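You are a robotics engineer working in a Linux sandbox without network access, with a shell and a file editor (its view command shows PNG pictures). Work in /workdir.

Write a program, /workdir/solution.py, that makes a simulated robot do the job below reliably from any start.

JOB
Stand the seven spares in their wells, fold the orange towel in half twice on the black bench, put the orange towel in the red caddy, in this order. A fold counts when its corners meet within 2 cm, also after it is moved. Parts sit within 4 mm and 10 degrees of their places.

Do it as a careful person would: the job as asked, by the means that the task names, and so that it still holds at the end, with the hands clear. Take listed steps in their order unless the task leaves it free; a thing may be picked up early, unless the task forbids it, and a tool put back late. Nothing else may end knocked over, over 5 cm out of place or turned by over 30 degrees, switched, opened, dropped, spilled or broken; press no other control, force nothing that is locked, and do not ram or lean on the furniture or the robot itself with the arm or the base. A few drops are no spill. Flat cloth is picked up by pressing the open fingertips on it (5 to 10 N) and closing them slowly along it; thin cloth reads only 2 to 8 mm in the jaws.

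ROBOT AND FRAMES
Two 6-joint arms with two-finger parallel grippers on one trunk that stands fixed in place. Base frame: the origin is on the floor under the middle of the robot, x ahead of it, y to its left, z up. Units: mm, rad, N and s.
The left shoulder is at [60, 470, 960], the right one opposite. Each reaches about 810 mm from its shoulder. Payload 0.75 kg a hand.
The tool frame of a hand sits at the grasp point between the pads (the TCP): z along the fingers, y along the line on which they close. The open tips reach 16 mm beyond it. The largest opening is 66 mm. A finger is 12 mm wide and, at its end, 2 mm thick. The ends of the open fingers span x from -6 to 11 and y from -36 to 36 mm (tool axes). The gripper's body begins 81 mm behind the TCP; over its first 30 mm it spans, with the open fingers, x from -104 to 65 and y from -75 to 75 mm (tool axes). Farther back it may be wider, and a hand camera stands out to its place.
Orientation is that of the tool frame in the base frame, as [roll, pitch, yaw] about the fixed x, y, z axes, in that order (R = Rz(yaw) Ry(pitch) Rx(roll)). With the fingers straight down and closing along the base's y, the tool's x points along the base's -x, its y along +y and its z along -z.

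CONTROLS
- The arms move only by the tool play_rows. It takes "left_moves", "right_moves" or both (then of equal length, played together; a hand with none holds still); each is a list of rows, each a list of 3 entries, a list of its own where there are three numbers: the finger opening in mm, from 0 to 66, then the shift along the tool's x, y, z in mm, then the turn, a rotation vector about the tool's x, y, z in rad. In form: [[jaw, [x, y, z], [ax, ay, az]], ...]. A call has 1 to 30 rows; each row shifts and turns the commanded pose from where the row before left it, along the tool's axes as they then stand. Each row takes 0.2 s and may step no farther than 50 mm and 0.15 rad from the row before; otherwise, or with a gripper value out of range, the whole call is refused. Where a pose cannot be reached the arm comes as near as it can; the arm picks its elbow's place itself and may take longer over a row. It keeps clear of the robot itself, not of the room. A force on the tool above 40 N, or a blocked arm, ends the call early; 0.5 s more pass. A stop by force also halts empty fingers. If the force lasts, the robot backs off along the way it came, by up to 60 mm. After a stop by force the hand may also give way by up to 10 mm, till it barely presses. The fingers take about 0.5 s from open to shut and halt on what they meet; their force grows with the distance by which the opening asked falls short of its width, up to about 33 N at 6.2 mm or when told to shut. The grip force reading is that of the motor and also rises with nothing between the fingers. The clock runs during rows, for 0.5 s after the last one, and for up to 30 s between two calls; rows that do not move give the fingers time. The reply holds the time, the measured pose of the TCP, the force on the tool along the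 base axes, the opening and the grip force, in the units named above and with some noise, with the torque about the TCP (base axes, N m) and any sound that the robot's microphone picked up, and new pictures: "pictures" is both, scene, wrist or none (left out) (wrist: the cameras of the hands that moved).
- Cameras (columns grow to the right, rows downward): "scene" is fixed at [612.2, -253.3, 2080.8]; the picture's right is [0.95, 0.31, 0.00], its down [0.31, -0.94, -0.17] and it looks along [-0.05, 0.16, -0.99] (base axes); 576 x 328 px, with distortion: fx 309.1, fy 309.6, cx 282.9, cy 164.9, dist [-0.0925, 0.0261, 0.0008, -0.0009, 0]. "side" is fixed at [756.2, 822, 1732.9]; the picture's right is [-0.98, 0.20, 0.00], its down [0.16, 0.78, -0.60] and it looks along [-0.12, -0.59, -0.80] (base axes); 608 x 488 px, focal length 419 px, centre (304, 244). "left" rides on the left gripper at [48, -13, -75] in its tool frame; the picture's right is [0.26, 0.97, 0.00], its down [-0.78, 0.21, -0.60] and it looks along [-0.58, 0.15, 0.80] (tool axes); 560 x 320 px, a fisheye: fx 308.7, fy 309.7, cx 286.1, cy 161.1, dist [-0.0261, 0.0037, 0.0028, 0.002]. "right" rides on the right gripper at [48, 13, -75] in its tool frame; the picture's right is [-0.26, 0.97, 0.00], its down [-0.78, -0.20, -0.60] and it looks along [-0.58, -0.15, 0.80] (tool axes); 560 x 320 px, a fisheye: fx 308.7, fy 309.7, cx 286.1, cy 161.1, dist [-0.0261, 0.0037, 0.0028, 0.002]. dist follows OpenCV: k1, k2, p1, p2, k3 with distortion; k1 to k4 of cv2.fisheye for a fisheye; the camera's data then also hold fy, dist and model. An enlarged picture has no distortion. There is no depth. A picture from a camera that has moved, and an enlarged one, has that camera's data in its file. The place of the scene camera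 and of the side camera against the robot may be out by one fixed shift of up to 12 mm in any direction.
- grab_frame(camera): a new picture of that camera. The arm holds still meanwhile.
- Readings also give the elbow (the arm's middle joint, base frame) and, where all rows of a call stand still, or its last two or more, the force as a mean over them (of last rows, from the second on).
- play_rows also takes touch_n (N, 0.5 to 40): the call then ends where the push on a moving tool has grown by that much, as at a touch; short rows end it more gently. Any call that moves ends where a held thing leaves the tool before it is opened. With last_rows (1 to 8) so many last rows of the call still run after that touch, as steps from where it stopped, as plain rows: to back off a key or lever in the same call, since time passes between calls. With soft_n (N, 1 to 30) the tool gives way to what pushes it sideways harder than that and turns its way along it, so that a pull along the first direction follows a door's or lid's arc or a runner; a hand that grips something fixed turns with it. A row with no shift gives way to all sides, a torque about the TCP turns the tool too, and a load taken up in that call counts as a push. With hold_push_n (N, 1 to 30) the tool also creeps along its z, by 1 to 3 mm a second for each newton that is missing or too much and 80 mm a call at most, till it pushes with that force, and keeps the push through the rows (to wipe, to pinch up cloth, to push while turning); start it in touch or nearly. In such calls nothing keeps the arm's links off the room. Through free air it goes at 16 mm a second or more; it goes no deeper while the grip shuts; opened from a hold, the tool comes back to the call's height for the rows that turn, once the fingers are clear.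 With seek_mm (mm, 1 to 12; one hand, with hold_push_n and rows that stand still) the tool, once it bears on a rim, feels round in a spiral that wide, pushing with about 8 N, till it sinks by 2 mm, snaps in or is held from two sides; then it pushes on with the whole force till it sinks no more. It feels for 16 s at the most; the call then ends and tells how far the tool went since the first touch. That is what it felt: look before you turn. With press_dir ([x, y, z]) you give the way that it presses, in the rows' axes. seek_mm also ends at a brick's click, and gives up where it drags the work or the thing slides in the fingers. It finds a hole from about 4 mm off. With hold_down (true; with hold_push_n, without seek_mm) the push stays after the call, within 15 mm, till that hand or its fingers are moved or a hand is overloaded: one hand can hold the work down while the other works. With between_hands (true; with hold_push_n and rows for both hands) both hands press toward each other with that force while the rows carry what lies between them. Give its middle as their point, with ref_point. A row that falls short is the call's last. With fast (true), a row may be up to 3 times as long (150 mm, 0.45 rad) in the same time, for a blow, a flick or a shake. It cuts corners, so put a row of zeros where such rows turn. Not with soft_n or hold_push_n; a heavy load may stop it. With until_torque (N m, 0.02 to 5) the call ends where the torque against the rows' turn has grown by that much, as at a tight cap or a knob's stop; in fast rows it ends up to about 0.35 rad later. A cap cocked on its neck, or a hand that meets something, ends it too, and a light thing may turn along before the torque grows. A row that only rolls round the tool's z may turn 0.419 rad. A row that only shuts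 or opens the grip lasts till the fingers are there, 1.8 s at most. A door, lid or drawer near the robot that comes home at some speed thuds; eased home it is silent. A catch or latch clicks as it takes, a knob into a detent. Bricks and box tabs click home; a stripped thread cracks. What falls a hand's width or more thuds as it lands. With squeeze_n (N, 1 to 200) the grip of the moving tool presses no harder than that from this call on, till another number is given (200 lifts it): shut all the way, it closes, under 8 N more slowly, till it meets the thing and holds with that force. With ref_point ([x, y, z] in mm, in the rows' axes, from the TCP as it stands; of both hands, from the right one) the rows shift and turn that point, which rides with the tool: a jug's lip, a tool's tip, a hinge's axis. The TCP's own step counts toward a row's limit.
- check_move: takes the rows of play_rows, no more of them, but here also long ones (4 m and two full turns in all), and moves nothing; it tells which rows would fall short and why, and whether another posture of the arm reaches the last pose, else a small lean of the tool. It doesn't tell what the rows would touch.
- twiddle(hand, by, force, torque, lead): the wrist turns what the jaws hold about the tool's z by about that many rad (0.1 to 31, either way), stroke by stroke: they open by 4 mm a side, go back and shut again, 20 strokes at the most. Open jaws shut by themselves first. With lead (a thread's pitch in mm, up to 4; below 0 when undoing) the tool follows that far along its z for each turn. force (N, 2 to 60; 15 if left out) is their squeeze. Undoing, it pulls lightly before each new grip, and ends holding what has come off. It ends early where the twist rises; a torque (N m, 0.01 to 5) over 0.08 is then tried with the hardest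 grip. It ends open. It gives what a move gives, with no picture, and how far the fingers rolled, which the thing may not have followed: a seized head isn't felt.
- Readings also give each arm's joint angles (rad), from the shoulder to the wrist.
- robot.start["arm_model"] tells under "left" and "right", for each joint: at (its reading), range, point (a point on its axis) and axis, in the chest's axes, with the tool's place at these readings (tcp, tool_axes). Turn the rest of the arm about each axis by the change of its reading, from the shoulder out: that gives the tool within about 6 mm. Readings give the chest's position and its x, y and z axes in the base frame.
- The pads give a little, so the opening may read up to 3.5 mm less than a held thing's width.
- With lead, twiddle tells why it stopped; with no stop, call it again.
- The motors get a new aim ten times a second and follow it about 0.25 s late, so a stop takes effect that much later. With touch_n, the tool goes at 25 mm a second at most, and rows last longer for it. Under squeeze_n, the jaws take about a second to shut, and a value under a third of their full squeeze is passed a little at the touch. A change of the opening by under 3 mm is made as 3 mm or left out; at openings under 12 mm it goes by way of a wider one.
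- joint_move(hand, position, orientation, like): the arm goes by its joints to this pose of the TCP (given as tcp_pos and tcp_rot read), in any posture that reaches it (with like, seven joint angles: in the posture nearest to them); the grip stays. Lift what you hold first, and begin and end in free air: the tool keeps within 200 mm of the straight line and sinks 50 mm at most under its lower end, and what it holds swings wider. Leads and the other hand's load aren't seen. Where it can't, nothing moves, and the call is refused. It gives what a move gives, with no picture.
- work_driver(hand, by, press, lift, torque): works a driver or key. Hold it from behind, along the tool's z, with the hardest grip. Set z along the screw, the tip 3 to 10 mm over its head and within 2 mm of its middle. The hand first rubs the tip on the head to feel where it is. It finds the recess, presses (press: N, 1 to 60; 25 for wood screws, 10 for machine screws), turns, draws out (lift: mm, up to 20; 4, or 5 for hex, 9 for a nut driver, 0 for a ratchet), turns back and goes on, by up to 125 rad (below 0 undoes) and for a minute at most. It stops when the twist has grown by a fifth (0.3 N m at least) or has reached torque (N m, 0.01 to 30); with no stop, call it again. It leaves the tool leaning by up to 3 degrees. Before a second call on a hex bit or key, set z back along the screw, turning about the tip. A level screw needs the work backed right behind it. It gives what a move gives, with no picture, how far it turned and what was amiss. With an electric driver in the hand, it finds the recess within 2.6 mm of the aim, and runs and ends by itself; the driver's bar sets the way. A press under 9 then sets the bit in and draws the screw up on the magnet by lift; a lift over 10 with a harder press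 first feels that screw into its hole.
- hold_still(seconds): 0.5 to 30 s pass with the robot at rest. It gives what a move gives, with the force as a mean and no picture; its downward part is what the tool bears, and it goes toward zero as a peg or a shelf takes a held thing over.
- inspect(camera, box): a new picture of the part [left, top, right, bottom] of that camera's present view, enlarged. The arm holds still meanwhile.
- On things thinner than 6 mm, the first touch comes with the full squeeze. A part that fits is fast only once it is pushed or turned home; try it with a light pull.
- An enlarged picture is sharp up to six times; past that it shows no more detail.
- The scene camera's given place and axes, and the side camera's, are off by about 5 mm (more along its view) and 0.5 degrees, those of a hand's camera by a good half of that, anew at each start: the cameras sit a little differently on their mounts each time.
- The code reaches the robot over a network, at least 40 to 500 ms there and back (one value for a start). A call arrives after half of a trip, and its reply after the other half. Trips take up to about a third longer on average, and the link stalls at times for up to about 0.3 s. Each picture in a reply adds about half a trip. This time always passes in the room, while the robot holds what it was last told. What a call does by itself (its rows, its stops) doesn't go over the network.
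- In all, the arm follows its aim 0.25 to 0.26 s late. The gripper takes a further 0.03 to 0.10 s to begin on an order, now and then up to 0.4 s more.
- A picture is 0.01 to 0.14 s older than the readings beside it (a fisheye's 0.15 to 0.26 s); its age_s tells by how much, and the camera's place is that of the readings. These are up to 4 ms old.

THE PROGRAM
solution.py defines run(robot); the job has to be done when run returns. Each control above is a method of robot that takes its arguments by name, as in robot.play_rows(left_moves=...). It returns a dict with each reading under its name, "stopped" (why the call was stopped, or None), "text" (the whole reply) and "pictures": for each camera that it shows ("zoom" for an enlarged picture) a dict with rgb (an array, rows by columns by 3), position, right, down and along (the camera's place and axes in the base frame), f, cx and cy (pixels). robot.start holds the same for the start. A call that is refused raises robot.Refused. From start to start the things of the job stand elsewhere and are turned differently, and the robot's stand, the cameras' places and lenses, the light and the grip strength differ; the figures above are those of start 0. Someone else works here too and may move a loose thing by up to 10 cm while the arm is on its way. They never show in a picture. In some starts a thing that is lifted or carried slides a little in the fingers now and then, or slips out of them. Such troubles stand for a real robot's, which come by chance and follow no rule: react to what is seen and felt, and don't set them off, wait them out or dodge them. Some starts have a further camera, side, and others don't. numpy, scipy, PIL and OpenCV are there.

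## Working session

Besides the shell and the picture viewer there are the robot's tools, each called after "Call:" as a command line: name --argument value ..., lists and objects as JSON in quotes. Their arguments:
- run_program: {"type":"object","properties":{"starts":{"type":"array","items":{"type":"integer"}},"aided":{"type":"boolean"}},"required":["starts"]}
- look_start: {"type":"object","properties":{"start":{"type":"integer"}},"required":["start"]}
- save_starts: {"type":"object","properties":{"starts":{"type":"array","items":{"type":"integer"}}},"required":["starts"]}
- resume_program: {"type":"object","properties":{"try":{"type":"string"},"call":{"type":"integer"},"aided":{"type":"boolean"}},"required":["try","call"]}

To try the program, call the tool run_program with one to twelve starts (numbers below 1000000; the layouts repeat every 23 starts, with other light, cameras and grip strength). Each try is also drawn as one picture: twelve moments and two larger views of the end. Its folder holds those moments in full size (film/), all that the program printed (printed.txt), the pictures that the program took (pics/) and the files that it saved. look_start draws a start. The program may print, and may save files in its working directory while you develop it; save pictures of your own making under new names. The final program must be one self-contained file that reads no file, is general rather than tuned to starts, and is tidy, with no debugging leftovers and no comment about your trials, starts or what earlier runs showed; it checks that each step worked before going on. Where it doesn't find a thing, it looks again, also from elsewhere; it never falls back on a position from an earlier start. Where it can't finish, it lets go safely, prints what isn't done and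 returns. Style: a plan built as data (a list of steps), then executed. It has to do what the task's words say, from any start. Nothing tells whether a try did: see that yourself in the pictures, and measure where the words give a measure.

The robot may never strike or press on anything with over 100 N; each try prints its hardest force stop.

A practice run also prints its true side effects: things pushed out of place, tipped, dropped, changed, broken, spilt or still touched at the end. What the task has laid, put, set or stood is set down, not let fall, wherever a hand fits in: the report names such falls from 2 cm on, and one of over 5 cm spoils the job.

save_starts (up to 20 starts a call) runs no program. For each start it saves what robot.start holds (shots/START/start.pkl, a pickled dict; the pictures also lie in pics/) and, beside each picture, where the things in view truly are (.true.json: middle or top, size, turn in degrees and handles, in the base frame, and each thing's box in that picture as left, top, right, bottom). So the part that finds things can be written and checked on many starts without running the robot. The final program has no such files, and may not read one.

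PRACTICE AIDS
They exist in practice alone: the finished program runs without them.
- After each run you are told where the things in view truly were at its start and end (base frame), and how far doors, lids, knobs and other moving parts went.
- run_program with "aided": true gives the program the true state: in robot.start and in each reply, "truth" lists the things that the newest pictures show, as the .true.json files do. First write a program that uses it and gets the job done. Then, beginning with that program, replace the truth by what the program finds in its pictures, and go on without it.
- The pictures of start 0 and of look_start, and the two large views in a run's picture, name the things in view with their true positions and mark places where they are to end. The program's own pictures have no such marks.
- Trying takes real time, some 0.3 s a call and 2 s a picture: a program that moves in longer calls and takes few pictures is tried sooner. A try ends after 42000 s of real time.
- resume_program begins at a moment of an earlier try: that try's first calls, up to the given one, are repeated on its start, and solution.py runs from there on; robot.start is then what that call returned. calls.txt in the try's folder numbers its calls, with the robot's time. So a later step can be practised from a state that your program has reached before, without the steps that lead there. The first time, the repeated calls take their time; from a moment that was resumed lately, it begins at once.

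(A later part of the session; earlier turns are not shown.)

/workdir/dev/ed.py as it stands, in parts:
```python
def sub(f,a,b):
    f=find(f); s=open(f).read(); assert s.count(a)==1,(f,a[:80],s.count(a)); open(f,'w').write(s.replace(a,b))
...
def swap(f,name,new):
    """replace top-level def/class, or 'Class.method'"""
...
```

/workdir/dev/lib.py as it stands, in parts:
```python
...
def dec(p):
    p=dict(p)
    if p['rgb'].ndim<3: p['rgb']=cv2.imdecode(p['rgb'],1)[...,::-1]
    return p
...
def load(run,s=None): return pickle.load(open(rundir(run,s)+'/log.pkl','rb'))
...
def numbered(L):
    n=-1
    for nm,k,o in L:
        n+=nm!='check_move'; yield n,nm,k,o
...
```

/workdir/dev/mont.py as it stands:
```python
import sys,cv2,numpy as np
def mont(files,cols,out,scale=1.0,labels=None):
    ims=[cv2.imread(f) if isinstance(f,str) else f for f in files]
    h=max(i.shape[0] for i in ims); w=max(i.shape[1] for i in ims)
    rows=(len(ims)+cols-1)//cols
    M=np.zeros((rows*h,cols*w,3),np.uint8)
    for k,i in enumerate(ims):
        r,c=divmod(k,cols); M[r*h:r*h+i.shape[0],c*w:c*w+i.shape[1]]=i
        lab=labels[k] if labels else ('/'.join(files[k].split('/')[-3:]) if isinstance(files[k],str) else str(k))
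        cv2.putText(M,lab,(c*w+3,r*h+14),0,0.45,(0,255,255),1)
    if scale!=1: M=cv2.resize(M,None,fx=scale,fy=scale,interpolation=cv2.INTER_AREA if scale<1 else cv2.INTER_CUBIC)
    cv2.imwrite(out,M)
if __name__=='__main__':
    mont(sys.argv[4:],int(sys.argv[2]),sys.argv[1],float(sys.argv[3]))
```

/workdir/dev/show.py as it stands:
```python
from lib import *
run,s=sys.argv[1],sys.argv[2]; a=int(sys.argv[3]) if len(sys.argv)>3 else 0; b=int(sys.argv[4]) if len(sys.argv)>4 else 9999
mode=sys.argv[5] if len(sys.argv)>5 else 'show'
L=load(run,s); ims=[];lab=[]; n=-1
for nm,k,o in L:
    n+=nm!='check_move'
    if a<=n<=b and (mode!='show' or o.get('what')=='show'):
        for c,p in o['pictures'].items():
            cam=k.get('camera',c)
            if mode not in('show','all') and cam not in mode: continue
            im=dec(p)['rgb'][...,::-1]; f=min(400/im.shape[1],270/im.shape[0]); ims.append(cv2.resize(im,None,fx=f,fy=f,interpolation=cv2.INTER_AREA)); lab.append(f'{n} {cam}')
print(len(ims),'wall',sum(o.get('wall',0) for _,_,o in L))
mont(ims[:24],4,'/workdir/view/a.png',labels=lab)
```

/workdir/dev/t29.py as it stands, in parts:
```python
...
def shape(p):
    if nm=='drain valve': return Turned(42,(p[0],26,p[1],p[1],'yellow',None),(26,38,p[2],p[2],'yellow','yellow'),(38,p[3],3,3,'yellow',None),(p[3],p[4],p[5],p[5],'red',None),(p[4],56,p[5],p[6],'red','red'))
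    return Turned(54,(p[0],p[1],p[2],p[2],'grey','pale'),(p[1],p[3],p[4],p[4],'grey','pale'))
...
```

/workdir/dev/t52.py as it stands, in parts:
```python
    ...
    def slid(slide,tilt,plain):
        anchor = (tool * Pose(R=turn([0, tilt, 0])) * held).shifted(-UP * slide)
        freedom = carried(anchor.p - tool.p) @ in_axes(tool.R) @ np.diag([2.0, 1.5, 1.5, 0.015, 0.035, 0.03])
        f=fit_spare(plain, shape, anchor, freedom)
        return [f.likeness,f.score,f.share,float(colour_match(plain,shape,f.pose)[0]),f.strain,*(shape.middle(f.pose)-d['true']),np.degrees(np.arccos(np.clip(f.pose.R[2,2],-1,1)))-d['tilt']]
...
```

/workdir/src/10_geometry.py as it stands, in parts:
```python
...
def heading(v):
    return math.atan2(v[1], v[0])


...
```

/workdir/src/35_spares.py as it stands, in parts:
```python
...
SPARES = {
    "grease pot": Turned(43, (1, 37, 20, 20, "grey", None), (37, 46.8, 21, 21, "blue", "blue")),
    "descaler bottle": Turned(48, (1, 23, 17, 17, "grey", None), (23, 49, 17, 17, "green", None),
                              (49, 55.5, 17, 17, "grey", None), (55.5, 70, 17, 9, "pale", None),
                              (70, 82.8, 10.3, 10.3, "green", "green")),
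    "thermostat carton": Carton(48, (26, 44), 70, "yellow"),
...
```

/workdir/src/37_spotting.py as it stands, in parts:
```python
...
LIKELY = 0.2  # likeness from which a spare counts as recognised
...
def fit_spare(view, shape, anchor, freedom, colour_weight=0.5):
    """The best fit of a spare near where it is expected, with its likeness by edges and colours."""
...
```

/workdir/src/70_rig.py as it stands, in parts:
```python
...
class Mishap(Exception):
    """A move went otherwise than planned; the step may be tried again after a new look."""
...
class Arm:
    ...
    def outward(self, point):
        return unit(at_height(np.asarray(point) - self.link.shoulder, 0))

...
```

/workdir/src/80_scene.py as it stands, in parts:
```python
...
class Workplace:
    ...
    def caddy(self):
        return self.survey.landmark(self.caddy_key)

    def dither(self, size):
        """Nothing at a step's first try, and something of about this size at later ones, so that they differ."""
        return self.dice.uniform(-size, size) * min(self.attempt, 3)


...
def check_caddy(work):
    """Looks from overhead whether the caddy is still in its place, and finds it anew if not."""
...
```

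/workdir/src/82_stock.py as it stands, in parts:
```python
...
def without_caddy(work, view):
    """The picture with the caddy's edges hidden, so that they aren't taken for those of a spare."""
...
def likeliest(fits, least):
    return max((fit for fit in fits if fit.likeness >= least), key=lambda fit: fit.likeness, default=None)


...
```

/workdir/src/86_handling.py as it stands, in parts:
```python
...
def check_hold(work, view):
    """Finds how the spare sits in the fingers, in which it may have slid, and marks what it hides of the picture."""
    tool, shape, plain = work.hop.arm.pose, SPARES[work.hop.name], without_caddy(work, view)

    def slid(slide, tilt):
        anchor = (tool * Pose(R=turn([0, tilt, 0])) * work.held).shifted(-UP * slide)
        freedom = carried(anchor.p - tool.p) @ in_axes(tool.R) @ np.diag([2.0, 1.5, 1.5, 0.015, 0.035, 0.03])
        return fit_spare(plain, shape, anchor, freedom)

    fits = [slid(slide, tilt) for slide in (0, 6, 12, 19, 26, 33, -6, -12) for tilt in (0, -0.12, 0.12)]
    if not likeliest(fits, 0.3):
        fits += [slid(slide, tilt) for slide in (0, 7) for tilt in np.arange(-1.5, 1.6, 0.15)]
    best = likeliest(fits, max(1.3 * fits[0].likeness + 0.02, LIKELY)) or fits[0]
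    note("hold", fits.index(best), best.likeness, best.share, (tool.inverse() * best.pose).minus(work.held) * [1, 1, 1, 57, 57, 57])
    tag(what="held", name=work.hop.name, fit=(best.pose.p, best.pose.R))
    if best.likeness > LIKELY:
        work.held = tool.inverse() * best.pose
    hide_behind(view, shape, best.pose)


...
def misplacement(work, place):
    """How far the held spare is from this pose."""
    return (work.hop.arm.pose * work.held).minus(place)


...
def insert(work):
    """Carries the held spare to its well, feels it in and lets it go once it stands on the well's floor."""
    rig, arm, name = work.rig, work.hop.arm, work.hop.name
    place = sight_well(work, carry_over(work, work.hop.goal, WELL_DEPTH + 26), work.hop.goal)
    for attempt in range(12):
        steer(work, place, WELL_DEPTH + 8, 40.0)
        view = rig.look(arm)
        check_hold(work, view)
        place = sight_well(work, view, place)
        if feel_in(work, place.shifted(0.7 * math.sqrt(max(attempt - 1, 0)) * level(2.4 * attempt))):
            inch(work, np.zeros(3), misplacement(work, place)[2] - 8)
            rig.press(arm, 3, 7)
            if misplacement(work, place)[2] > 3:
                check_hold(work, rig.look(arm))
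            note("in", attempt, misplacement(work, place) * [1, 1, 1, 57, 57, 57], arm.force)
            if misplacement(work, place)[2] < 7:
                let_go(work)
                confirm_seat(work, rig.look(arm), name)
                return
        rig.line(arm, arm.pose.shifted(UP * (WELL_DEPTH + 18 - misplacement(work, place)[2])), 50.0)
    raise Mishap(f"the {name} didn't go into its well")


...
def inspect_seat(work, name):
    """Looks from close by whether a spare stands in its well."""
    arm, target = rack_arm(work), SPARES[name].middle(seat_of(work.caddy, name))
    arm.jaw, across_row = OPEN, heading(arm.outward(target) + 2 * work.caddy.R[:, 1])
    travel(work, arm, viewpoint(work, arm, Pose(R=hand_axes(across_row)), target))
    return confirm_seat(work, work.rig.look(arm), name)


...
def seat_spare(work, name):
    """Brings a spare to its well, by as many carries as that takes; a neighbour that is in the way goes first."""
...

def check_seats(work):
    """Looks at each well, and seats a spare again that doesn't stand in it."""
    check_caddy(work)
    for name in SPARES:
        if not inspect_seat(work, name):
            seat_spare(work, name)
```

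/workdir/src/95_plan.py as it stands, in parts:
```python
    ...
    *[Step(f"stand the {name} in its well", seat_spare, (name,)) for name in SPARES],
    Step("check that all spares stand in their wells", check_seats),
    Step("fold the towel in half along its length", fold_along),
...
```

```bash
cd /workdir/dev && cat > t53.py <<'E'
from lib import *
X=sum((pickle.load(open(f'/tmp/hv{i}.pkl','rb')) for i in(0,1)),[]); X.sort(key=lambda x:x[:3])
def ev(score,src,k=1.3,c=0.02,least=0.2,show=False):
    fp=fn=rec=nrec=0; E=[]
    for run,s,n,name,pe,r in X:
        L=score(r); i=np.argmax(L)
        if L[i]<max(k*L[0]+c,least): i=0
        e=r[src][i,5:8] if L[i]>least else pe
        bad=abs(e[2])>4.5; 
        if abs(pe[2])<=4.5: fp+=bad; E.append(e)
        elif pe[2]>0: fn+=bad
        else: nrec+=bad; rec+=not bad
        if show and (bad or abs(pe[2])>4.5): print(run,s,n,name[:5],pe.round(),e.round(),i,'L0 %.2f Lbest %.2f'%(L[0],L.max()),'true %.2f'%np.max(L*(abs(r[src][:,7])<4)))
    return 'fp',fp,'fn',fn,'rec',rec,'nrec',nrec,np.sqrt(np.mean(np.square(E),0))
if __name__=='__main__':
  for k in(1.15,1.3):
    for v in range(3): print(k,v,ev(lambda r:r[v][:,0],v,k))
    print(k,'noshare',ev(lambda r:r[0][:,0]/np.minimum(r[0][:,2]/.6+1e-9,1)*np.minimum(r[0][:,2]/.3,1),0,k))
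  print(ev(lambda r:r[2][:,0],2,1.3,show=True))
E
python3 t53.py
```

```text
1.15 0 ('fp', np.int64(29), 'fn', np.int64(2), 'rec', 0, 'nrec', np.int64(14), array([1.76, 1.03, 3.93]))
1.15 1 ('fp', np.int64(5), 'fn', np.int64(2), 'rec', 8, 'nrec', np.int64(6), array([1.72, 1.02, 1.73]))
1.15 2 ('fp', np.int64(4), 'fn', np.int64(2), 'rec', 6, 'nrec', np.int64(8), array([1.71, 1.02, 1.59]))
1.15 noshare ('fp', np.int64(18), 'fn', np.int64(2), 'rec', 2, 'nrec', np.int64(12), array([1.77, 1.01, 2.01]))
1.3 0 ('fp', np.int64(17), 'fn', np.int64(2), 'rec', 0, 'nrec', np.int64(14), array([1.77, 1.03, 3.28]))
1.3 1 ('fp', np.int64(1), 'fn', np.int64(2), 'rec', 4, 'nrec', np.int64(10), array([1.73, 1.02, 1.49]))
1.3 2 ('fp', np.int64(1), 'fn', np.int64(2), 'rec', 4, 'nrec', np.int64(10), array([1.72, 1.01, 1.49]))
1.3 noshare ('fp', np.int64(13), 'fn', np.int64(2), 'rec', 2, 'nrec', np.int64(12), array([1.79, 1.02, 1.73]))
30 2 72 greas [ 2. -1. 11.] [ 2. -1. -0.] 6 L0 0.30 Lbest 0.60 true 0.60
30 2 202 therm [ 2. -1. -6.] [ 2. -1.  0.] 18 L0 0.48 Lbest 0.65 true 0.65
30 9 198 therm [-0.  1.  6.] [-0.  1.  2.] 0 L0 0.64 Lbest 0.69 true 0.69
30 9 226 therm [-0. -1.  5.] [ 0. -1.  0.] 3 L0 0.29 Lbest 0.71 true 0.71
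30 50 203 therm [ 2. -3. 31.] [ 2. -2. -1.] 15 L0 0.18 Lbest 0.48 true 0.48
30 50 328 drain [11.  4. 13.] [11.  4. 13.] 0 L0 0.06 Lbest 0.18 true 0.15
30 50 330 drain [10. -4. -1.] [  7.  -2. -25.] 14 L0 0.20 Lbest 0.31 true 0.20
30 50 380 drain [ 1.  2. 27.] [ 0. -1.  1.] 12 L0 0.11 Lbest 0.54 true 0.54
30 50 384 drain [ 6.  3. 14.] [ 6.  1. -5.] 9 L0 0.32 Lbest 0.51 true 0.42
30 50 445 anode [  2.   2. -12.] [2. 0. 1.] 22 L0 0.17 Lbest 0.38 true 0.38
46 47 529 lamp  [ -1.  -1. -11.] [ -1.  -1. -12.] 0 L0 0.46 Lbest 0.57 true 0.57
46 47 539 lamp  [ -1.  -1. -11.] [ -2.  -0. -11.] 0 L0 0.29 Lbest 0.35 true 0.35
46 128 123 greas [-0.  2.  7.] [0. 2. 2.] 3 L0 0.40 Lbest 0.61 true 0.61
60 5 487 lamp  [ -1.  -2. -12.] [ -0.  -2. -13.] 0 L0 0.47 Lbest 0.59 true 0.59
60 5 496 lamp  [ -0.  -2. -12.] [-0. -1.  0.] 23 L0 0.43 Lbest 0.60 true 0.60
60 5 638 lamp  [  0.  -1. -20.] [  0.  -2. -20.] 0 L0 0.31 Lbest 0.33 true 0.00
60 5 640 lamp  [ -8.  -1. -22.] [ -9.  -1. -22.] 0 L0 0.36 Lbest 0.42 true 0.00
60 5 648 lamp  [ -9.   0. -21.] [-12.   1.  -9.] 23 L0 0.29 Lbest 0.42 true 0.00
60 5 651 lamp  [  2.  -1. -34.] [  3.  -1. -34.] 0 L0 0.44 Lbest 0.50 true 0.00
60 5 734 lamp  [  0.   0. -12.] [  0.  -1. -12.] 0 L0 0.50 Lbest 0.57 true 0.57
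60 5 736 lamp  [  1.  -2. -18.] [  1.  -2. -17.] 0 L0 0.49 Lbest 0.57 true 0.00
60 50 352 anode [-2. -0. 25.] [-0.  0.  0.] 12 L0 0.25 Lbest 0.52 true 0.52
60 122 185 desca [-1. -0.  5.] [-1. -0.  2.] 0 L0 0.55 Lbest 0.60 true 0.60
60 122 252 therm [-0.  1.  8.] [-0.  1.  1.] 3 L0 0.34 Lbest 0.76 true 0.76
60 122 309 drain [ 2. -2. 28.] [-0. -1.  1.] 12 L0 0.13 Lbest 0.60 true 0.60
60 122 527 lamp  [  0.  -1. -16.] [ -1.  -0. -16.] 0 L0 0.41 Lbest 0.45 true 0.00
60 122 538 lamp  [ -3.   0. -10.] [-1. -0.  1.] 21 L0 0.30 Lbest 0.70 true 0.70
60 133 123 desca [-1.  0. 12.] [-1.  0. -1.] 6 L0 0.18 Lbest 0.52 true 0.52
('fp', np.int64(1), 'fn', np.int64(2), 'rec', 4, 'nrec', np.int64(10), array([1.72, 1.01, 1.49]))
```

```bash
cd /workdir/dev && python3 - <<'E'
from t53 import *
for k in (1.18,1.22,1.26):
    for v in (1,2): print(k,v,ev(lambda r:r[v][:,0],v,k))
for v in (1,2):
  for name in SPARES: print(v,name,np.percentile([r[v][0,0] for _,_,_,n,pe,r in X if n==name and abs(pe[2])<4],[0,2,10,50]), np.percentile([r[v][6:18,0].max()/r[v][0,0] for _,_,_,n,pe,r in X if n==name and abs(pe[2])<4],[50,90,100]))
E
cat ed.py
```

```text
1.18 1 ('fp', np.int64(4), 'fn', np.int64(2), 'rec', 8, 'nrec', np.int64(6), array([1.72, 1.02, 1.66]))
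1.18 2 ('fp', np.int64(3), 'fn', np.int64(2), 'rec', 6, 'nrec', np.int64(8), array([1.72, 1.01, 1.52]))
1.22 1 ('fp', np.int64(3), 'fn', np.int64(2), 'rec', 6, 'nrec', np.int64(8), array([1.72, 1.02, 1.53]))
1.22 2 ('fp', np.int64(2), 'fn', np.int64(2), 'rec', 4, 'nrec', np.int64(10), array([1.72, 1.01, 1.51]))
1.26 1 ('fp', np.int64(2), 'fn', np.int64(2), 'rec', 5, 'nrec', np.int64(9), array([1.73, 1.02, 1.51]))
1.26 2 ('fp', np.int64(2), 'fn', np.int64(2), 'rec', 4, 'nrec', np.int64(10), array([1.72, 1.01, 1.51]))
1 grease pot [0.39 0.43 0.51 0.61] [0.54 0.61 0.8 ]
1 descaler bottle [0.31 0.32 0.4  0.49] [0.43 0.5  0.66]
1 thermostat carton [0.45 0.5  0.57 0.72] [0.54 0.7  0.82]
1 drain valve [0.2  0.45 0.51 0.6 ] [0.4  0.54 1.54]
1 anode rod [0.36 0.39 0.44 0.51] [0.53 0.64 0.86]
1 sealant stick [0.38 0.46 0.51 0.57] [0.44 0.53 0.63]
1 lamp carton [0.25 0.36 0.49 0.64] [0.7  0.83 1.32]
2 grease pot [0.39 0.44 0.51 0.61] [0.53 0.62 0.79]
2 descaler bottle [0.29 0.32 0.4  0.47] [0.43 0.51 0.66]
2 thermostat carton [0.45 0.5  0.57 0.7 ] [0.51 0.69 0.82]
2 drain valve [0.2  0.44 0.5  0.6 ] [0.4  0.53 1.54]
2 anode rod [0.3  0.39 0.44 0.51] [0.51 0.59 0.82]
2 sealant stick [0.38 0.46 0.5  0.56] [0.42 0.5  0.63]
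2 lamp carton [0.27 0.36 0.45 0.64] [0.69 0.83 1.32]
def sub(f,a,b):
    f=find(f); s=open(f).read(); assert s.count(a)==1,(f,a[:80],s.count(a)); open(f,'w').write(s.replace(a,b))
def find(f):
    import glob
    return f if '/' in f else glob.glob('/workdir/src/'+f+'*')[0]
def swap(f,name,new):
    """replace top-level def/class, or 'Class.method'"""
    import ast
    f=find(f); s=open(f).read(); body=ast.parse(s).body
    for part in name.split('.'):
        node=[n for n in body if getattr(n,'name',None)==part][0]; body=node.body
    L=s.split('\n'); a=min([node.lineno]+[d.lineno for d in node.decorator_list])-1; b=node.end_lineno
    if not new:
        while b<len(L)-1 and not L[b].strip(): b+=1
    open(f,'w').write('\n'.join(L[:a]+(new.rstrip('\n').lstrip('\n').split('\n') if new else [])+L[b:]))
```

```bash
cd /workdir/dev && python3 - <<'E'
from ed import *
sub('86','''    tool, shape, plain = work.hop.arm.pose, SPARES[work.hop.name], without_caddy(work, view)
''','''    tool, shape, whole = work.hop.arm.pose, SPARES[work.hop.name], copy.copy(view)
    whole.hidden = None
''')
sub('86','fit_spare(plain, shape, anchor, freedom)','fit_spare(whole, shape, anchor, freedom)')
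sub('86','if not likeliest(fits, 0.3):','if not likeliest(fits, 0.38):')
sub('86','max(1.3 * fits[0].likeness + 0.02, LIKELY)','max(1.2 * fits[0].likeness + 0.02, LIKELY)')
sub('86','if misplacement(work, place)[2] < 7:','if misplacement(work, place)[2] < 5 + attempt / 4:')
swap('86','check_seats','''
def check_seats(work):
    """Looks at each well, and seats a spare again that doesn't stand in it."""
    check_caddy(work)
    amiss = [name for name in SPARES if not inspect_seat(work, name)]
    for name in amiss:
        seat_spare(work, name)
    if amiss and work.attempt < 4:
        raise Mishap(f"the {' and the '.join(amiss)} had to be seated again")
''')
sub('86','heading(arm.outward(target) + 2 * work.caddy.R[:, 1])','heading(arm.outward(target) + 2 * work.caddy.R[:, 1]) + work.dither(0.1)')
E
cd ..; for s in 121 122 125 127 129 131 133 5 50; do echo "== $s"; sed -n '/STEP fold the towel in half across/,$p' runs/060_start$s/notes.txt | grep -E "TRUE|laid|towel \[|clamped|stagger|squared" | cut -c1-170 | head -9; done
```

```text
== 121
[577] towel [ 320.2 -168.3  449.8 -177.3  481.7  222.9  352.2  232.1] 401.60 [130.  129.9] 0.00
[577] TRUE ((322 -165 6) (323 -163 1) (356 232 1) (351 233 6)) 0.52 gaps (2 5 396 399 398 397)
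[588] clamped [-3.   3.9 -4.2] 4.60
[594] laid 27.13 31.40 [3.9 3.1 1.6] 5.00
[602] towel [311.   17.1 450.6   4.1 484.4 195.6 352.4 222.1] 201.81 [139.6 134.7] 116.00
[602] TRUE ((317 32 6) (321 28 1) (313 35 17) (311 20 13)) 0.27 gaps (6 15 11 13 5 13)
[604] towel [310.9  16.8 450.8   5.  484.4 195.6 352.3 222.1] 201.51 [139.6 134.8] 72.00
[604] TRUE ((317 32 6) (321 28 1) (313 35 17) (311 20 13)) 0.27 gaps (6 15 11 13 5 13)
[604] stagger 13.50 10.33
== 122
[672] towel [ 327.6 -163.4  460.2 -166.   474.7  235.7  345.7  240. ] 402.92 [132.6 129.1] 0.00
[672] TRUE ((330 -160 6) (335 -159 1) (348 238 1) (345 238 6)) 0.52 gaps (5 3 397 398 398 397)
[683] clamped [-3.5  2.4 -3.9] 4.60
[689] laid 29.85 31.52 [0.9 1.2 0.9] 5.00
[697] towel [312.2  22.  453.7  11.  479.5 202.8 346.3 226.2] 200.25 [141.6 135.2] 188.00
[697] TRUE ((318 29 6) (325 26 1) (313 35 17) (310 22 12)) 0.28 gaps (8 13 15 11 8 16)
[699] towel [312.3  22.  453.7  10.1 479.5 202.7 346.1 226. ] 200.51 [141.6 135.4] 208.00
[699] TRUE ((318 29 6) (325 26 1) (313 35 17) (310 22 12)) 0.28 gaps (8 13 15 11 8 16)
[699] stagger 9.50 7.48
== 125
[546] towel [ 350.1 -142.7  476.9 -130.   442.   272.6  308.4  258.4] 403.67 [127.4 134.4] 0.00
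[546] TRUE ((353 -139 7) (354 -138 1) (315 259 1) (311 258 7)) 0.53 gaps (1 4 399 399 400 398)
[557] clamped [-3.1  3.1 -3.4] 4.60
[563] laid 29.13 31.66 [4.5 4.9 2.4] 4.80
[571] towel [310.5  22.  445.5  25.4 448.2 222.5 314.1 229.2] 202.17 [134.9 134.2] 8.00
[571] TRUE ((312 32 7) (315 30 1) (312 37 18) (314 21 14)) 0.27 gaps (4 16 8 11 5 9)
[573] towel [310.5  22.  445.6  25.4 448.1 222.5 314.  229.3] 202.20 [135.  134.2] 8.00
[573] TRUE ((312 32 7) (315 30 1) (312 37 18) (314 21 14)) 0.27 gaps (4 16 8 11 5 9)
[573] stagger 13.00 8.03
== 127
[545] towel [ 315.4 -178.1  445.5 -187.8  482.1  208.1  356.3  221.6] 399.65 [130.5 126.5] 0.00
[545] TRUE ((323 -177 6) (330 -177 2) (364 215 2) (362 220 7)) 0.50 gaps (7 5 393 399 394 398)
[556] clamped [-2.3  1.6 -6.1] 8.20
[562] laid 30.77 32.87 [2.9 2.3 1.4] 7.80
[570] towel [298.1  12.4 437.6   0.9 488.2 184.7 354.1 220.8] 203.23 [137.7 138.8] 16.00
[570] TRUE ((316 30 6) (323 24 2) (308 33 17) (304 16 12)) 0.27 gaps (9 17 17 18 9 21)
[572] towel [298.1  11.8 437.9   1.2 488.1 184.4 354.2 220.6] 203.09 [137.7 138.6] 20.00
[572] TRUE ((316 30 6) (323 24 2) (308 33 17) (304 16 12)) 0.27 gaps (9 17 17 18 9 21)
[572] stagger 17.00 11.28
== 129
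[571] towel [ 347.4 -147.4  477.2 -135.3  443.6  265.8  314.1  257. ] 404.09 [130.3 129.8] 0.00
[571] TRUE ((349 -138 7) (352 -134 1) (312 262 1) (310 260 7)) 0.50 gaps (5 3 398 400 402 396)
[582] clamped [-5.1  1.9 -2.9] 5.10
[588] laid 30.19 29.93 [1.9 2.2 0.3] 5.10
[596] towel [295.3  31.  442.1  26.9 446.3 224.1 309.9 236.9] 201.76 [146.9 136.8] 116.00
[596] TRUE ((304 43 7) (307 45 1) (301 45 18) (297 37 13)) 0.28 gaps (4 9 6 9 4 13)
[600] towel [295.8  30.8 442.   27.1 446.3 224.1 309.3 237. ] 201.78 [146.3 137.4] 76.00
[600] TRUE ((304 43 7) (307 45 1) (301 45 18) (297 37 13)) 0.28 gaps (4 9 6 9 4 13)
== 131
[516] towel [ 321.4 -182.7  449.8 -191.9  479.2  209.6  345.7  220.1] 403.00 [128.7 133.9] 0.00
[516] TRUE ((332 -182 7) (336 -183 1) (368 215 1) (358 216 7)) 0.52 gaps (4 10 399 399 399 400)
[527] clamped [-3.6  3.7 -5.8] 4.60
[533] laid 29.57 31.51 [4.3 3.3 0.9] 5.00
[541] towel [317.6  15.7 455.7   9.3 483.4 201.7 351.6 224.7] 203.07 [137.4 133.7] 0.00
[541] TRUE ((332 28 7) (336 24 1) (331 34 19) (327 17 14)) 0.27 gaps (6 17 11 12 6 11)
[543] towel [317.5  15.8 455.8   9.3 483.3 201.7 351.7 224.7] 203.00 [137.7 133.6] 0.00
[543] TRUE ((332 28 7) (336 24 1) (331 34 19) (327 17 14)) 0.27 gaps (6 17 11 12 6 11)
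[543] stagger 16.50 11.50
== 133
[523] towel [ 321.6 -174.5  450.5 -185.4  480.9  217.1  346.6  228.4] 403.65 [129.4 134.8] 0.00
[523] TRUE ((323 -170 7) (325 -169 1) (357 228 1) (353 228 7)) 0.51 gaps (2 4 398 399 399 398)
[534] clamped [-2.9  3.1 -3.2] 4.60
[540] laid 29.41 31.92 [3.  4.6 0.9] 4.90
[548] towel [312.2  14.2 453.    7.  482.  196.8 350.4 218.5] 199.88 [140.  133.4] 24.00
[548] TRUE ((320 30 6) (322 27 1) (315 35 17) (315 18 13)) 0.28 gaps (4 17 11 13 7 11)
[550] towel [312.2  14.2 453.    7.  481.9 196.8 350.3 218.5] 199.89 [140.  133.4] 20.00
[550] TRUE ((320 30 6) (322 27 1) (315 35 17) (315 18 13)) 0.28 gaps (4 17 11 13 7 11)
[550] stagger 16.50 12.82
== 5
[777] towel [ 321.3 -175.3  455.5 -182.1  481.8  218.6  351.8  226.6] 402.30 [134.4 130.2] 12.00
[777] TRUE ((329 -175 6) (334 -174 1) (358 222 1) (355 223 6)) 0.51 gaps (5 3 397 399 398 398)
[788] clamped [-0.8  2.1 -2.8] 4.60
[794] laid 30.11 34.12 [3.9 1.9 3.3] 4.60
[802] towel [314.1  16.2 459.2   6.  484.3 197.8 353.1 222.6] 201.64 [144.9 133.4] 140.00
[802] TRUE ((326 24 6) (333 19 1) (318 32 16) (314 18 12)) 0.28 gaps (9 15 20 13 11 19)
[806] towel [314.1  16.6 459.1   5.3 484.2 197.8 353.1 222.5] 201.80 [145.  133.3] 152.00
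[806] TRUE ((326 24 6) (333 19 1) (318 32 16) (314 18 12)) 0.28 gaps (9 15 20 13 11 19)
== 50
[546] towel [ 334.1 -145.3  464.2 -140.9  454.7  259.5  326.8  258.8] 402.30 [130.2 127.8] 100.00
[546] TRUE ((336 -142 6) (344 -140 1) (335 255 1) (332 257 7)) 0.51 gaps (8 4 395 399 397 397)
[557] clamped [-2.7  2.8 -4.7] 4.50
[563] laid 29.68 32.37 [2.3 3.2 1.5] 4.80
[571] towel [311.   13.1 446.8  20.2 458.5 211.1 332.  223.6] 201.33 [134.7 127.1] 0.00
[571] TRUE ((315 31 6) (324 27 1) (313 34 18) (316 15 13)) 0.27 gaps (10 19 13 16 4 14)
[573] towel [310.9  13.3 446.7  19.7 458.3 211.2 332.  223.7] 201.56 [134.8 126.9] 0.00
[573] TRUE ((315 31 6) (324 27 1) (313 34 18) (316 15 13)) 0.27 gaps (10 19 13 16 4 14)
[573] stagger 15.50 13.99
```

```bash
cd /workdir; for s in 121 122 125 127 131 133 50; do echo "== $s"; sed -n '/STEP square the towel/,$p' runs/060_start$s/notes.txt | grep -E "TRUE|clamped|stagger|squared|STEP" | cut -d' ' -f2- | uniq | cut -c1-140 | head -14; done
```

```text
== 121
STEP square the towel's corners
TRUE ((317 32 6) (321 28 1) (313 35 17) (311 20 13)) 0.27 gaps (6 15 11 13 5 13)
stagger 13.50 10.33
squared 18.50 [-0.8 -1.9 -0.7]
TRUE ((317 35 6) (320 31 1) (310 40 17) (311 32 12)) 0.27 gaps (5 8 13 7 9 9)
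stagger 6.00 -1.24
STEP put the towel in the caddy
TRUE ((317 35 6) (320 31 1) (310 40 17) (311 32 12)) 0.27 gaps (5 8 13 7 9 9)
== 122
STEP square the towel's corners
TRUE ((318 29 6) (325 26 1) (313 35 17) (310 22 12)) 0.28 gaps (8 13 15 11 8 16)
stagger 9.50 7.48
STEP put the towel in the caddy
TRUE ((318 29 6) (325 26 1) (313 35 17) (310 22 12)) 0.28 gaps (8 13 15 11 8 16)
clamped [-0.5 -0.5 -0.9] 8.90
TRUE ((328 -349 10) (326 -350 5) (330 -343 22) (317 -345 17)) 0.28 gaps (2 13 8 12 6 10)
STEP square the towel's corners in the caddy
TRUE ((328 -349 10) (326 -350 5) (330 -343 22) (317 -345 17)) 0.28 gaps (2 13 8 12 6 10)
stagger 9.50 0.00
squared 14.50 [-0.7 -0.4 -0.6]
TRUE ((331 -348 11) (326 -350 5) (332 -342 22) (325 -346 17)) 0.27 gaps (5 8 10 6 6 4)
stagger 3.00 0.00
== 125
STEP square the towel's corners
TRUE ((312 32 7) (315 30 1) (312 37 18) (314 21 14)) 0.27 gaps (4 16 8 11 5 9)
stagger 13.00 8.03
squared 18.00 [ 1.4 -1.8  0.5]
TRUE ((311 36 6) (315 34 1) (310 39 19) (313 29 15)) 0.27 gaps (4 10 7 7 3 5)
stagger 7.00 -0.24
STEP put the towel in the caddy
TRUE ((311 36 6) (315 34 1) (310 39 19) (313 29 15)) 0.27 gaps (4 10 7 7 3 5)
clamped [ 2.9 -0.5 -0.2] 9.20
TRUE ((426 -314 11) (423 -315 5) (431 -316 23) (418 -319 19)) 0.26 gaps (3 13 8 9 5 6)
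STEP square the towel's corners in the caddy
TRUE ((426 -314 11) (423 -315 5) (431 -316 23) (418 -319 19)) 0.26 gaps (3 13 8 9 5 6)
stagger 12.00 0.00
squared 17.00 [-2.4  1.3 -0.9]
== 127
STEP square the towel's corners
TRUE ((316 30 6) (323 24 2) (308 33 17) (304 16 12)) 0.27 gaps (9 17 17 18 9 21)
stagger 17.00 11.28
squared 22.00 [-1.5 -1.7 -0.7]
TRUE ((315 32 6) (323 24 2) (311 38 37) (309 35 11)) 0.27 gaps (11 4 18 7 7 18)
stagger 0.00 -7.88
STEP put the towel in the caddy
TRUE ((315 32 6) (323 24 2) (311 38 37) (309 35 11)) 0.27 gaps (11 4 18 7 7 18)
== 131
STEP square the towel's corners
TRUE ((332 28 7) (336 24 1) (331 34 19) (327 17 14)) 0.27 gaps (6 17 11 12 6 11)
stagger 16.50 11.50
squared 21.50 [ 0.1 -2.9 -2.6]
TRUE ((332 32 6) (336 31 1) (329 34 18) (329 24 14)) 0.27 gaps (4 10 8 9 4 10)
stagger 9.50 3.73
STEP put the towel in the caddy
TRUE ((332 32 6) (336 31 1) (329 34 18) (329 24 14)) 0.27 gaps (4 10 8 9 4 10)
== 133
STEP square the towel's corners
TRUE ((320 30 6) (322 27 1) (315 35 17) (315 18 13)) 0.28 gaps (4 17 11 13 7 11)
stagger 16.50 12.82
squared 21.50 [-1.2 -0.5 -0.8]
TRUE ((319 34 6) (322 28 1) (317 44 37) (315 34 12)) 0.27 gaps (7 10 17 4 10 9)
stagger 5.50 -1.14
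STEP put the towel in the caddy
TRUE ((319 34 6) (322 28 1) (317 44 37) (315 34 12)) 0.27 gaps (7 10 17 4 10 9)
== 50
STEP square the towel's corners
TRUE ((315 31 6) (324 27 1) (313 34 18) (316 15 13)) 0.27 gaps (10 19 13 16 4 14)
stagger 15.50 13.99
squared 20.50 [ 1.  -1.9 -3.9]
TRUE ((315 34 6) (324 32 1) (313 35 21) (316 19 13)) 0.27 gaps (9 16 11 15 2 15)
stagger 12.50 9.88
STEP put the towel in the caddy
TRUE ((315 34 6) (324 32 1) (313 35 21) (316 19 13)) 0.27 gaps (9 16 11 15 2 15)
clamped [-0.5  0.5 -0.3] 9.00
TRUE ((356 -329 11) (355 -331 5) (356 -325 22) (339 -335 18)) 0.26 gaps (2 20 6 18 4 16)
STEP square the towel's corners in the caddy
TRUE ((356 -329 11) (355 -331 5) (356 -325 22) (339 -335 18)) 0.26 gaps (2 20 6 18 4 16)
stagger 13.50 0.00
squared 18.50 [-0.6 -1.8 -1. ]
```

```bash
cd /workdir/dev; python3 show.py 060 50 555 660
```

```text
33 wall 1063.0980060100555
```

View /workdir/view/a.png

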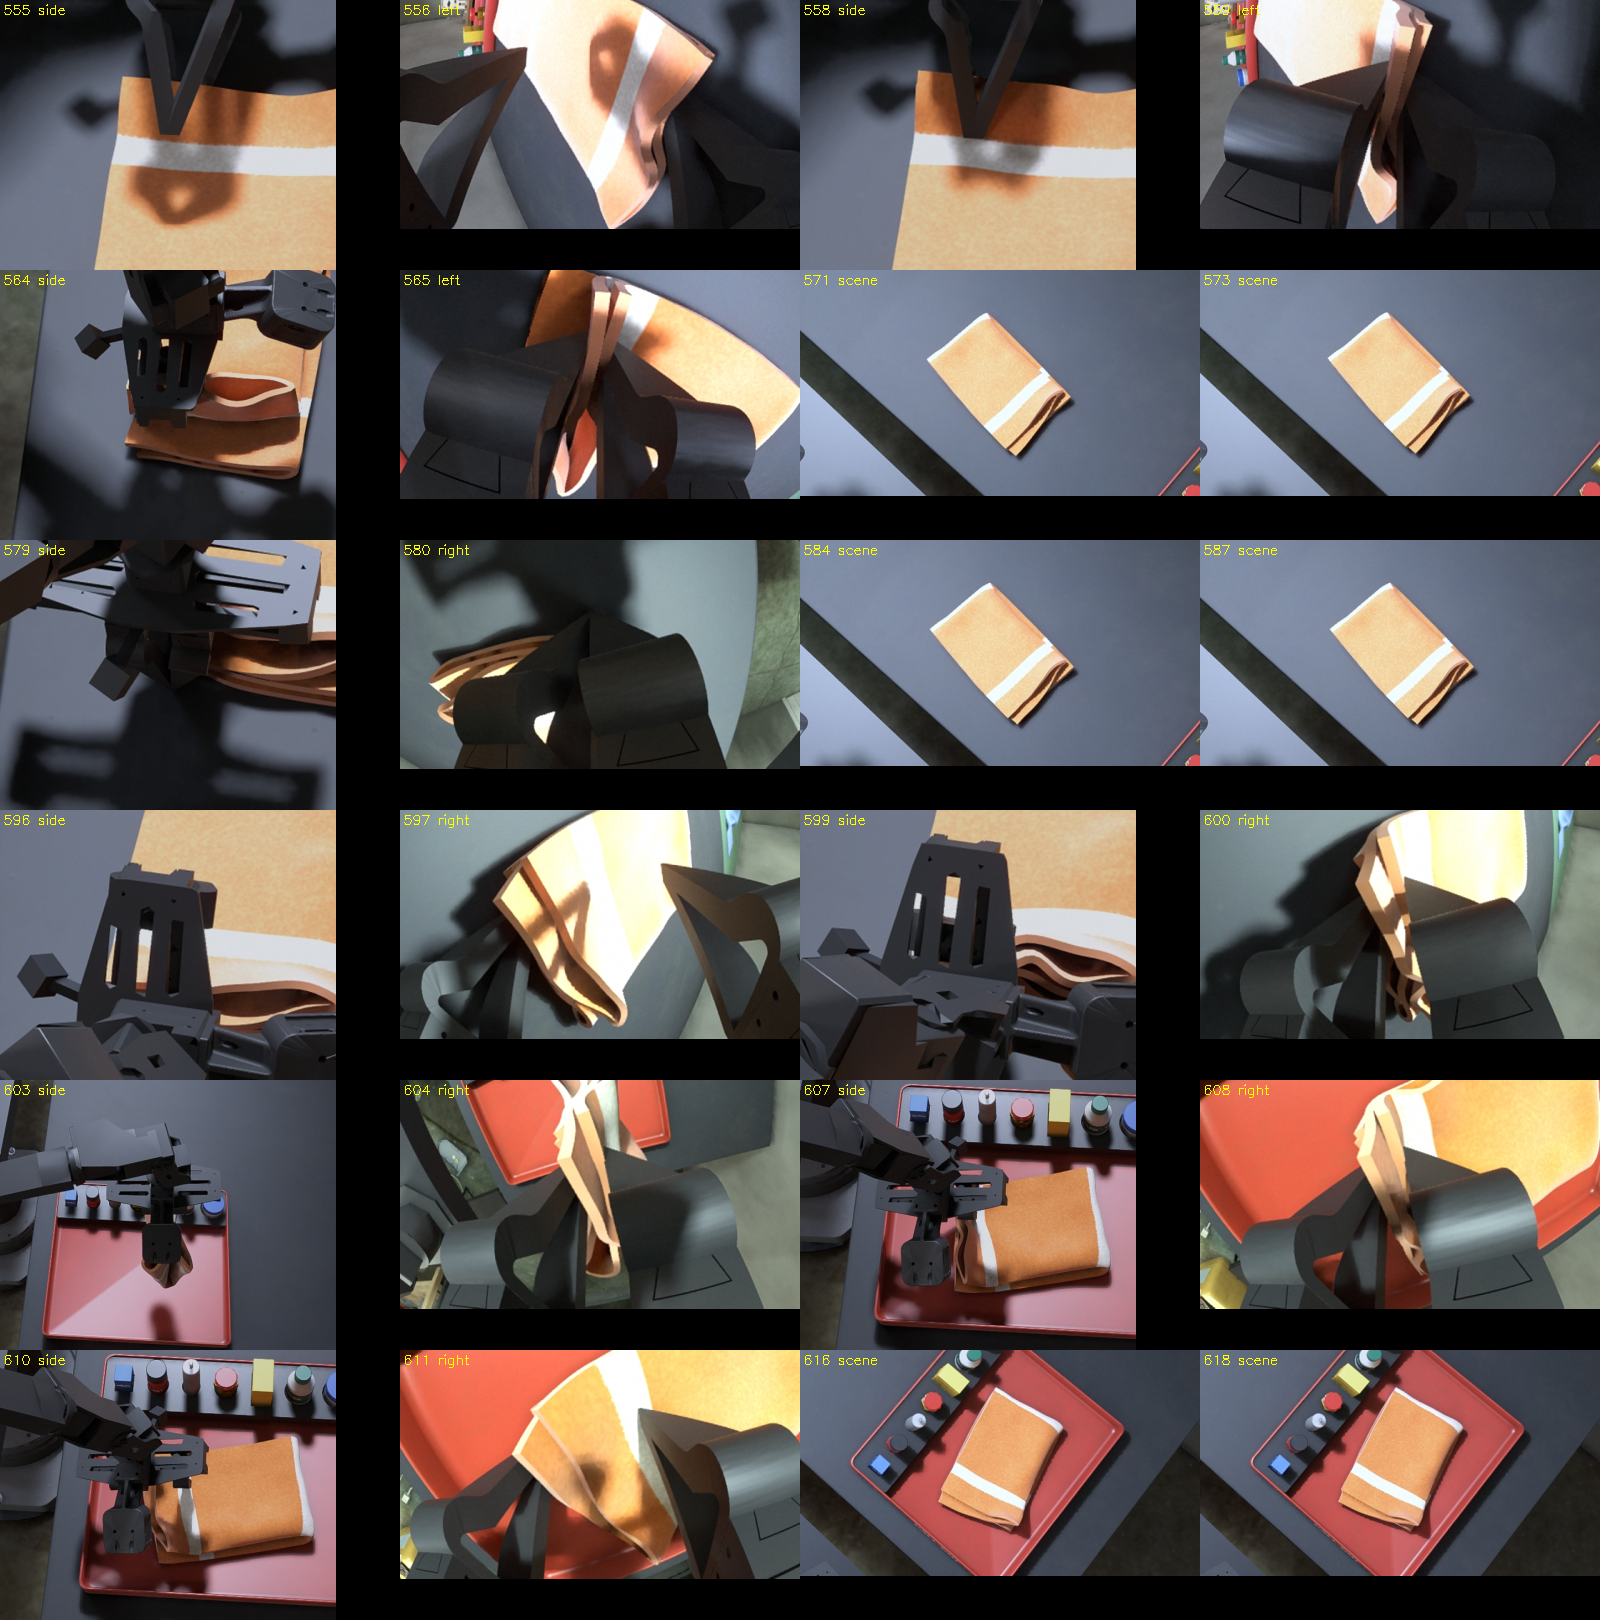

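```bash
cd /workdir/dev; cat sh2.py; cat > sh3.py <<'E'
"""sh3.py run:start:a:b ... [cams]  : 'show' pictures of several runs"""
from lib import *
ims=[];lab=[]
args=[a for a in sys.argv[1:] if ':' in a]; opt=[a for a in sys.argv[1:] if ':' not in a]
W=int(opt[1]) if opt[1:] else 400
for a in args:
    run,s,lo,hi=a.split(':'); L=load(run,s)
    for n,nm,k,o in numbered(L):
        if int(lo)<=n<=int(hi) and o['pictures'] and nm!='start' and (o.get('what')=='show' if not opt or opt[0]=='show' else k.get('camera') in opt[0]):
            im=dec(list(o['pictures'].values())[0])['rgb'][...,::-1]; f=min(W/im.shape[1],W*.7/im.shape[0]); ims.append(cv2.resize(im,None,fx=f,fy=f,interpolation=cv2.INTER_AREA)); lab.append(f"{run}/{s} {n} {k.get('camera')}")
print(len(ims)); mont(ims[:30],1600//W,'/workdir/view/a.png',labels=lab)
E
python3 sh3.py 60:133:549:561 60:127:571:583 60:50:617:629; cat ../src/38_cloth.py
```

```text
from lib import *
# sh2.py N i j k ... : of the last N runs (or run:start list), the shown pictures with these indices
ds=sorted(glob.glob('/workdir/runs/*'))[-int(sys.argv[1]):] if ':' not in sys.argv[1] else [rundir(*x.split(':')) for x in sys.argv[1].split(',')]
idx=list(map(int,sys.argv[2:])); ims=[];lab=[]
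for d in ds:
    P=[(n,o) for n,nm,k,o in numbered(pickle.load(open(d+'/log.pkl','rb'))) if o.get('what')=='show']
    for i in idx:
        n,o=P[min(i,len(P)-1)]; im=dec(list(o['pictures'].values())[0])['rgb'][...,::-1]; f=min(360/im.shape[1],240/im.shape[0]); ims.append(cv2.resize(im,None,fx=f,fy=f,interpolation=cv2.INTER_AREA)); lab.append(f'{d[14:]} {n}')
mont(ims,len(idx),'/workdir/view/a.png',labels=lab)
12
# ---------------------------------------------------------------- the bench and the towel in pictures

BENCH_SIZE = np.array([680.0, 1180.0])
CLOTH = 4.0  # what a layer adds to the height


class Plan:
    """A level grid of points, to see a picture as if from straight above."""

    def __init__(self, frame, half, step):
        self.frame, self.step, self.low = frame, step, -np.array(half, float)
        x, y = np.meshgrid(*[np.arange(-h, h + step / 2, step) for h in half])
        self.points = frame(np.dstack([x, y, 0 * x]))

    def of(self, view, image):
        pixels = view.pixels(self.points)
        return (sample(image, pixels).T * in_sight(view, pixels, 1).T).T

    def place(self, cells):
        cells = np.reshape(cells, (-1, 2))
        return self.frame(np.column_stack([cells * self.step + self.low, np.zeros(len(cells))]))

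    def at(self, image, points):
        return sample(image, (self.frame.inverse()(points)[None, :, :2] - self.low) / self.step)[0]

    def disc(self, radius):
        size = 2 * int(radius / self.step) + 1
        return cv2.getStructuringElement(cv2.MORPH_ELLIPSE, (size, size))


class Outline:
    """Four corners, counterclockwise from the near right one; the long sides are the near and the far one."""

    def __init__(self, corners):
        self.corners = np.array(corners, float)
        self.middle = self.corners.mean(axis=0)
        a, b, c, d = self.corners
        self.along = unit(c + d - a - b)
        self.across = np.cross(self.along, UP)
        self.length = float((c + d - a - b) @ self.along / 2)
        self.widths = np.array([b - a, c - d]) @ self.across

    @classmethod
    def rectangle(cls, frame, size):
        return cls(frame(np.column_stack([-CORNER_SIGNS * size / 2, np.zeros(4)])))

    @classmethod
    def around(cls, points, away):
        """The least rectangle round the points, with its near side opposite to the direction away."""
        middle, sides, angle = cv2.minAreaRect(points[:, :2].astype(np.float32))
        across = level(math.radians(angle + 90 * (sides[0] > sides[1])))
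        frame = Pose(at_height(middle, points[0, 2]), about_z(heading(across * np.sign(across @ away))))
        return cls.rectangle(frame, sorted(sides))

    def sides(self):
        return zip(self.corners, np.roll(self.corners, -1, axis=0))

    def depth(self, points):
        """How far inside the points lie; negative outside."""
        inward = np.cross(UP, unit(np.roll(self.corners, -1, axis=0) - self.corners))
        return np.min(np.asarray(points) @ inward.T - np.sum(self.corners * inward, axis=1), axis=-1)


def largest_blob(mask):
    _, labels, stats, _ = cv2.connectedComponentsWithStats(mask.astype(np.uint8), connectivity=4)
    return labels == 1 + (np.argmax(stats[1:, cv2.CC_STAT_AREA]) if len(stats) > 1 else 0)


@per_view
def orangeness(view):
    """How much of each pixel is the towel's orange, from 0 to 1."""
    r, g, b = np.moveaxis(balanced(view) + 0.12, -1, 0)
    hue = (g - b) / np.maximum(r - b, 1e-3)
    glaring = view.rgb[..., 0] > 0.92 * max(np.percentile(view.rgb[::3, ::3, 0], 99.5), 210)
    return ramp((g - b) / g, 0.06, 0.2) * ramp(hue, 0.22, 0.34) * np.maximum(ramp(hue, 0.9, 0.75), glaring)


@per_view
def clothness(view):
    """How much of each pixel is the towel, be it orange, or white by a stripe or by glare."""
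    return np.maximum(orangeness(view), ramp(view.rgb[..., :2].min(axis=2).astype(np.float32), 170, 220))


def spot_bench(view, caddy):
    """The bench's top: the rectangle of its size, with the caddy on it, whose sides lie best on edges."""
    light = np.log(view.rgb.mean(axis=2, dtype=np.float32) + 20)
    best = (-np.inf, None)
    for angle in np.radians(np.arange(-25, 25.1, 0.5)):
        plan = Plan(caddy * Pose(R=about_z(angle)), BENCH_SIZE - CADDY_HALF, 5.0)
        picture, total, middle = plan.of(view, light), 0, []
        for flat, size, low in zip((picture, picture.T), BENCH_SIZE, plan.low):
            steps = np.clip((flat[:, 2:] - flat[:, :-2]) * (flat[:, 2:] * flat[:, :-2] > 0), -0.2, 0.2).sum(axis=0)
            span = int(size / plan.step)
            score = steps[:-span] - 0.5 * ndimage.minimum_filter1d(steps, 7)[span:]
            total += score.max()
            middle.append(low + (np.argmax(score) + 1) * plan.step + size / 2)
        best = max(best, (total, plan.frame * Pose([*middle, 0])), key=lambda b: b[0])
    return Outline.rectangle(best[1], BENCH_SIZE)


def cloth_side(view, start, end, thickness, reach):
    """The towel's border near the line from start to end, with the cloth to its left: its two ends, or None."""
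    along, middle = unit(end - start), (start + end) / 2
    outward = np.cross(along, UP)
    height = thickness if (view.pose.p - middle) @ outward < 0 else min(thickness / 3, 5)
    plan = Plan(Pose(middle + UP * height, about_z(heading(outward))), (reach + 4, length(end - start) / 2), 0.5)
    sums = np.cumsum(cv2.blur(plan.of(view, 2 * clothness(view) - 1), (1, 5))[::4], axis=1)
    step = (2 * sums[:, 8:-8] - sums[:, :-16] - sums[:, 16:]) / 16
    clear = step.max(axis=1) > 0.62
    stations, offsets = np.linspace(0, 1, len(step))[clear], np.argmax(step, axis=1)[clear] * 0.5 - reach
    if clear.mean() < 0.25:
        return None
    line = np.array([0, np.median(offsets)])
    for width in (8, 4, 2, 2):
        line = np.polyfit(stations, offsets, 1, w=1 / (1 + ((offsets - np.polyval(line, stations)) / width) ** 2))
    return start + outward * line[1], end + outward * line.sum()


def crossing(first, second):
    (a, b), (c, d) = first, second
    return a + (b - a) * np.cross(c - a, d - c)[2] / np.cross(b - a, d - c)[2]


def spot_towel(view, bench):
    """The outline of the towel, open or folded, in an overview; None if there is none."""
    plan = Plan(Pose(bench.middle + 5 * UP, about_z(heading(bench.across))), BENCH_SIZE / 2 + 20, 2.0)
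    orange, cloth = (cv2.medianBlur((plan.of(view, image * (balanced(view)[..., 0] > 1.15)) > 0.5).astype(np.uint8), 5)
                     for image in (orangeness(view), clothness(view)))
    solid = cv2.morphologyEx(cloth & cv2.dilate(orange, plan.disc(24)), cv2.MORPH_CLOSE, plan.disc(16))
    body = largest_blob(cv2.morphologyEx(solid, cv2.MORPH_OPEN, plan.disc(40)))
    if not body.any() or not solid[body].all():
        return None
    rough = Outline.around(plan.place(np.argwhere(body)[:, ::-1]) - 5 * UP, bench.across + 0.3 * bench.along)
    outline = rough
    for reach in (45, 12):
        sides = [(a + 10 * unit(b - a), b - 10 * unit(b - a)) for a, b in outline.sides()]
        sides = [cloth_side(view, *side, 4e5 / (rough.length * rough.widths[0]), reach) or side for side in sides]
        outline = Outline([crossing(sides[i - 1], sides[i]) for i in range(4)])
    inside, cloth = outline.depth(plan.points) * view.holds(view.pixels(plan.points), 4), largest_blob(solid)
    outline.misfit = float(np.sum(cloth & (inside < -6)) + np.sum(~cloth & (inside > 6))) * plan.step ** 2
    return outline


def border_and_stripe(view, corner, inward, aside, thickness):
    """How far inward from a corner of the outline the cloth begins, and how far the top layer's first stripe lies."""
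    depths = np.arange(-30, 120, 0.5)
    grid = corner + depths[:, None] * inward + np.arange(14, 38, 2)[:, None, None] * aside
    orange = np.median(sample(orangeness(view), view.pixels(grid + UP * 0.6 * thickness)), axis=0)
    pale = np.median(sample(view.rgb[..., 2], view.pixels(grid + UP * 1.2 * thickness)), axis=0)
    border = depths[np.argmin(np.cumsum(orange - 0.5)[depths < 30])]
    band = -ndimage.gaussian_filter1d(pale, 18, order=2) * (np.abs(depths - border - 65) < 35)
    return float(border), float(depths[np.argmax(band)])


def roughness(view, towel, points):
    """How much the shading tells of wrinkles round these points of the open towel."""
    plan = Plan(Pose(towel.middle + 4 * UP, about_z(heading(towel.across))), (150, 225), 2.0)
    plain = cv2.erode((plan.of(view, orangeness(view)) > 0.9).astype(np.float32), plan.disc(6))
    light = plan.of(view, np.log(view.rgb[..., :2].mean(axis=2, dtype=np.float32) + 10))
    fine, broad = (cv2.GaussianBlur(light * plain, (0, 0), blur) / (cv2.GaussianBlur(plain, (0, 0), blur) + 1e-6)
                   for blur in (2, 7))
    shade = cv2.GaussianBlur(np.abs(fine - broad) * plain, (0, 0), 3)
    return plan.at(cv2.GaussianBlur(cv2.dilate(shade, plan.disc(24)), (0, 0), 4), points) / np.percentile(shade, 99.5)
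```

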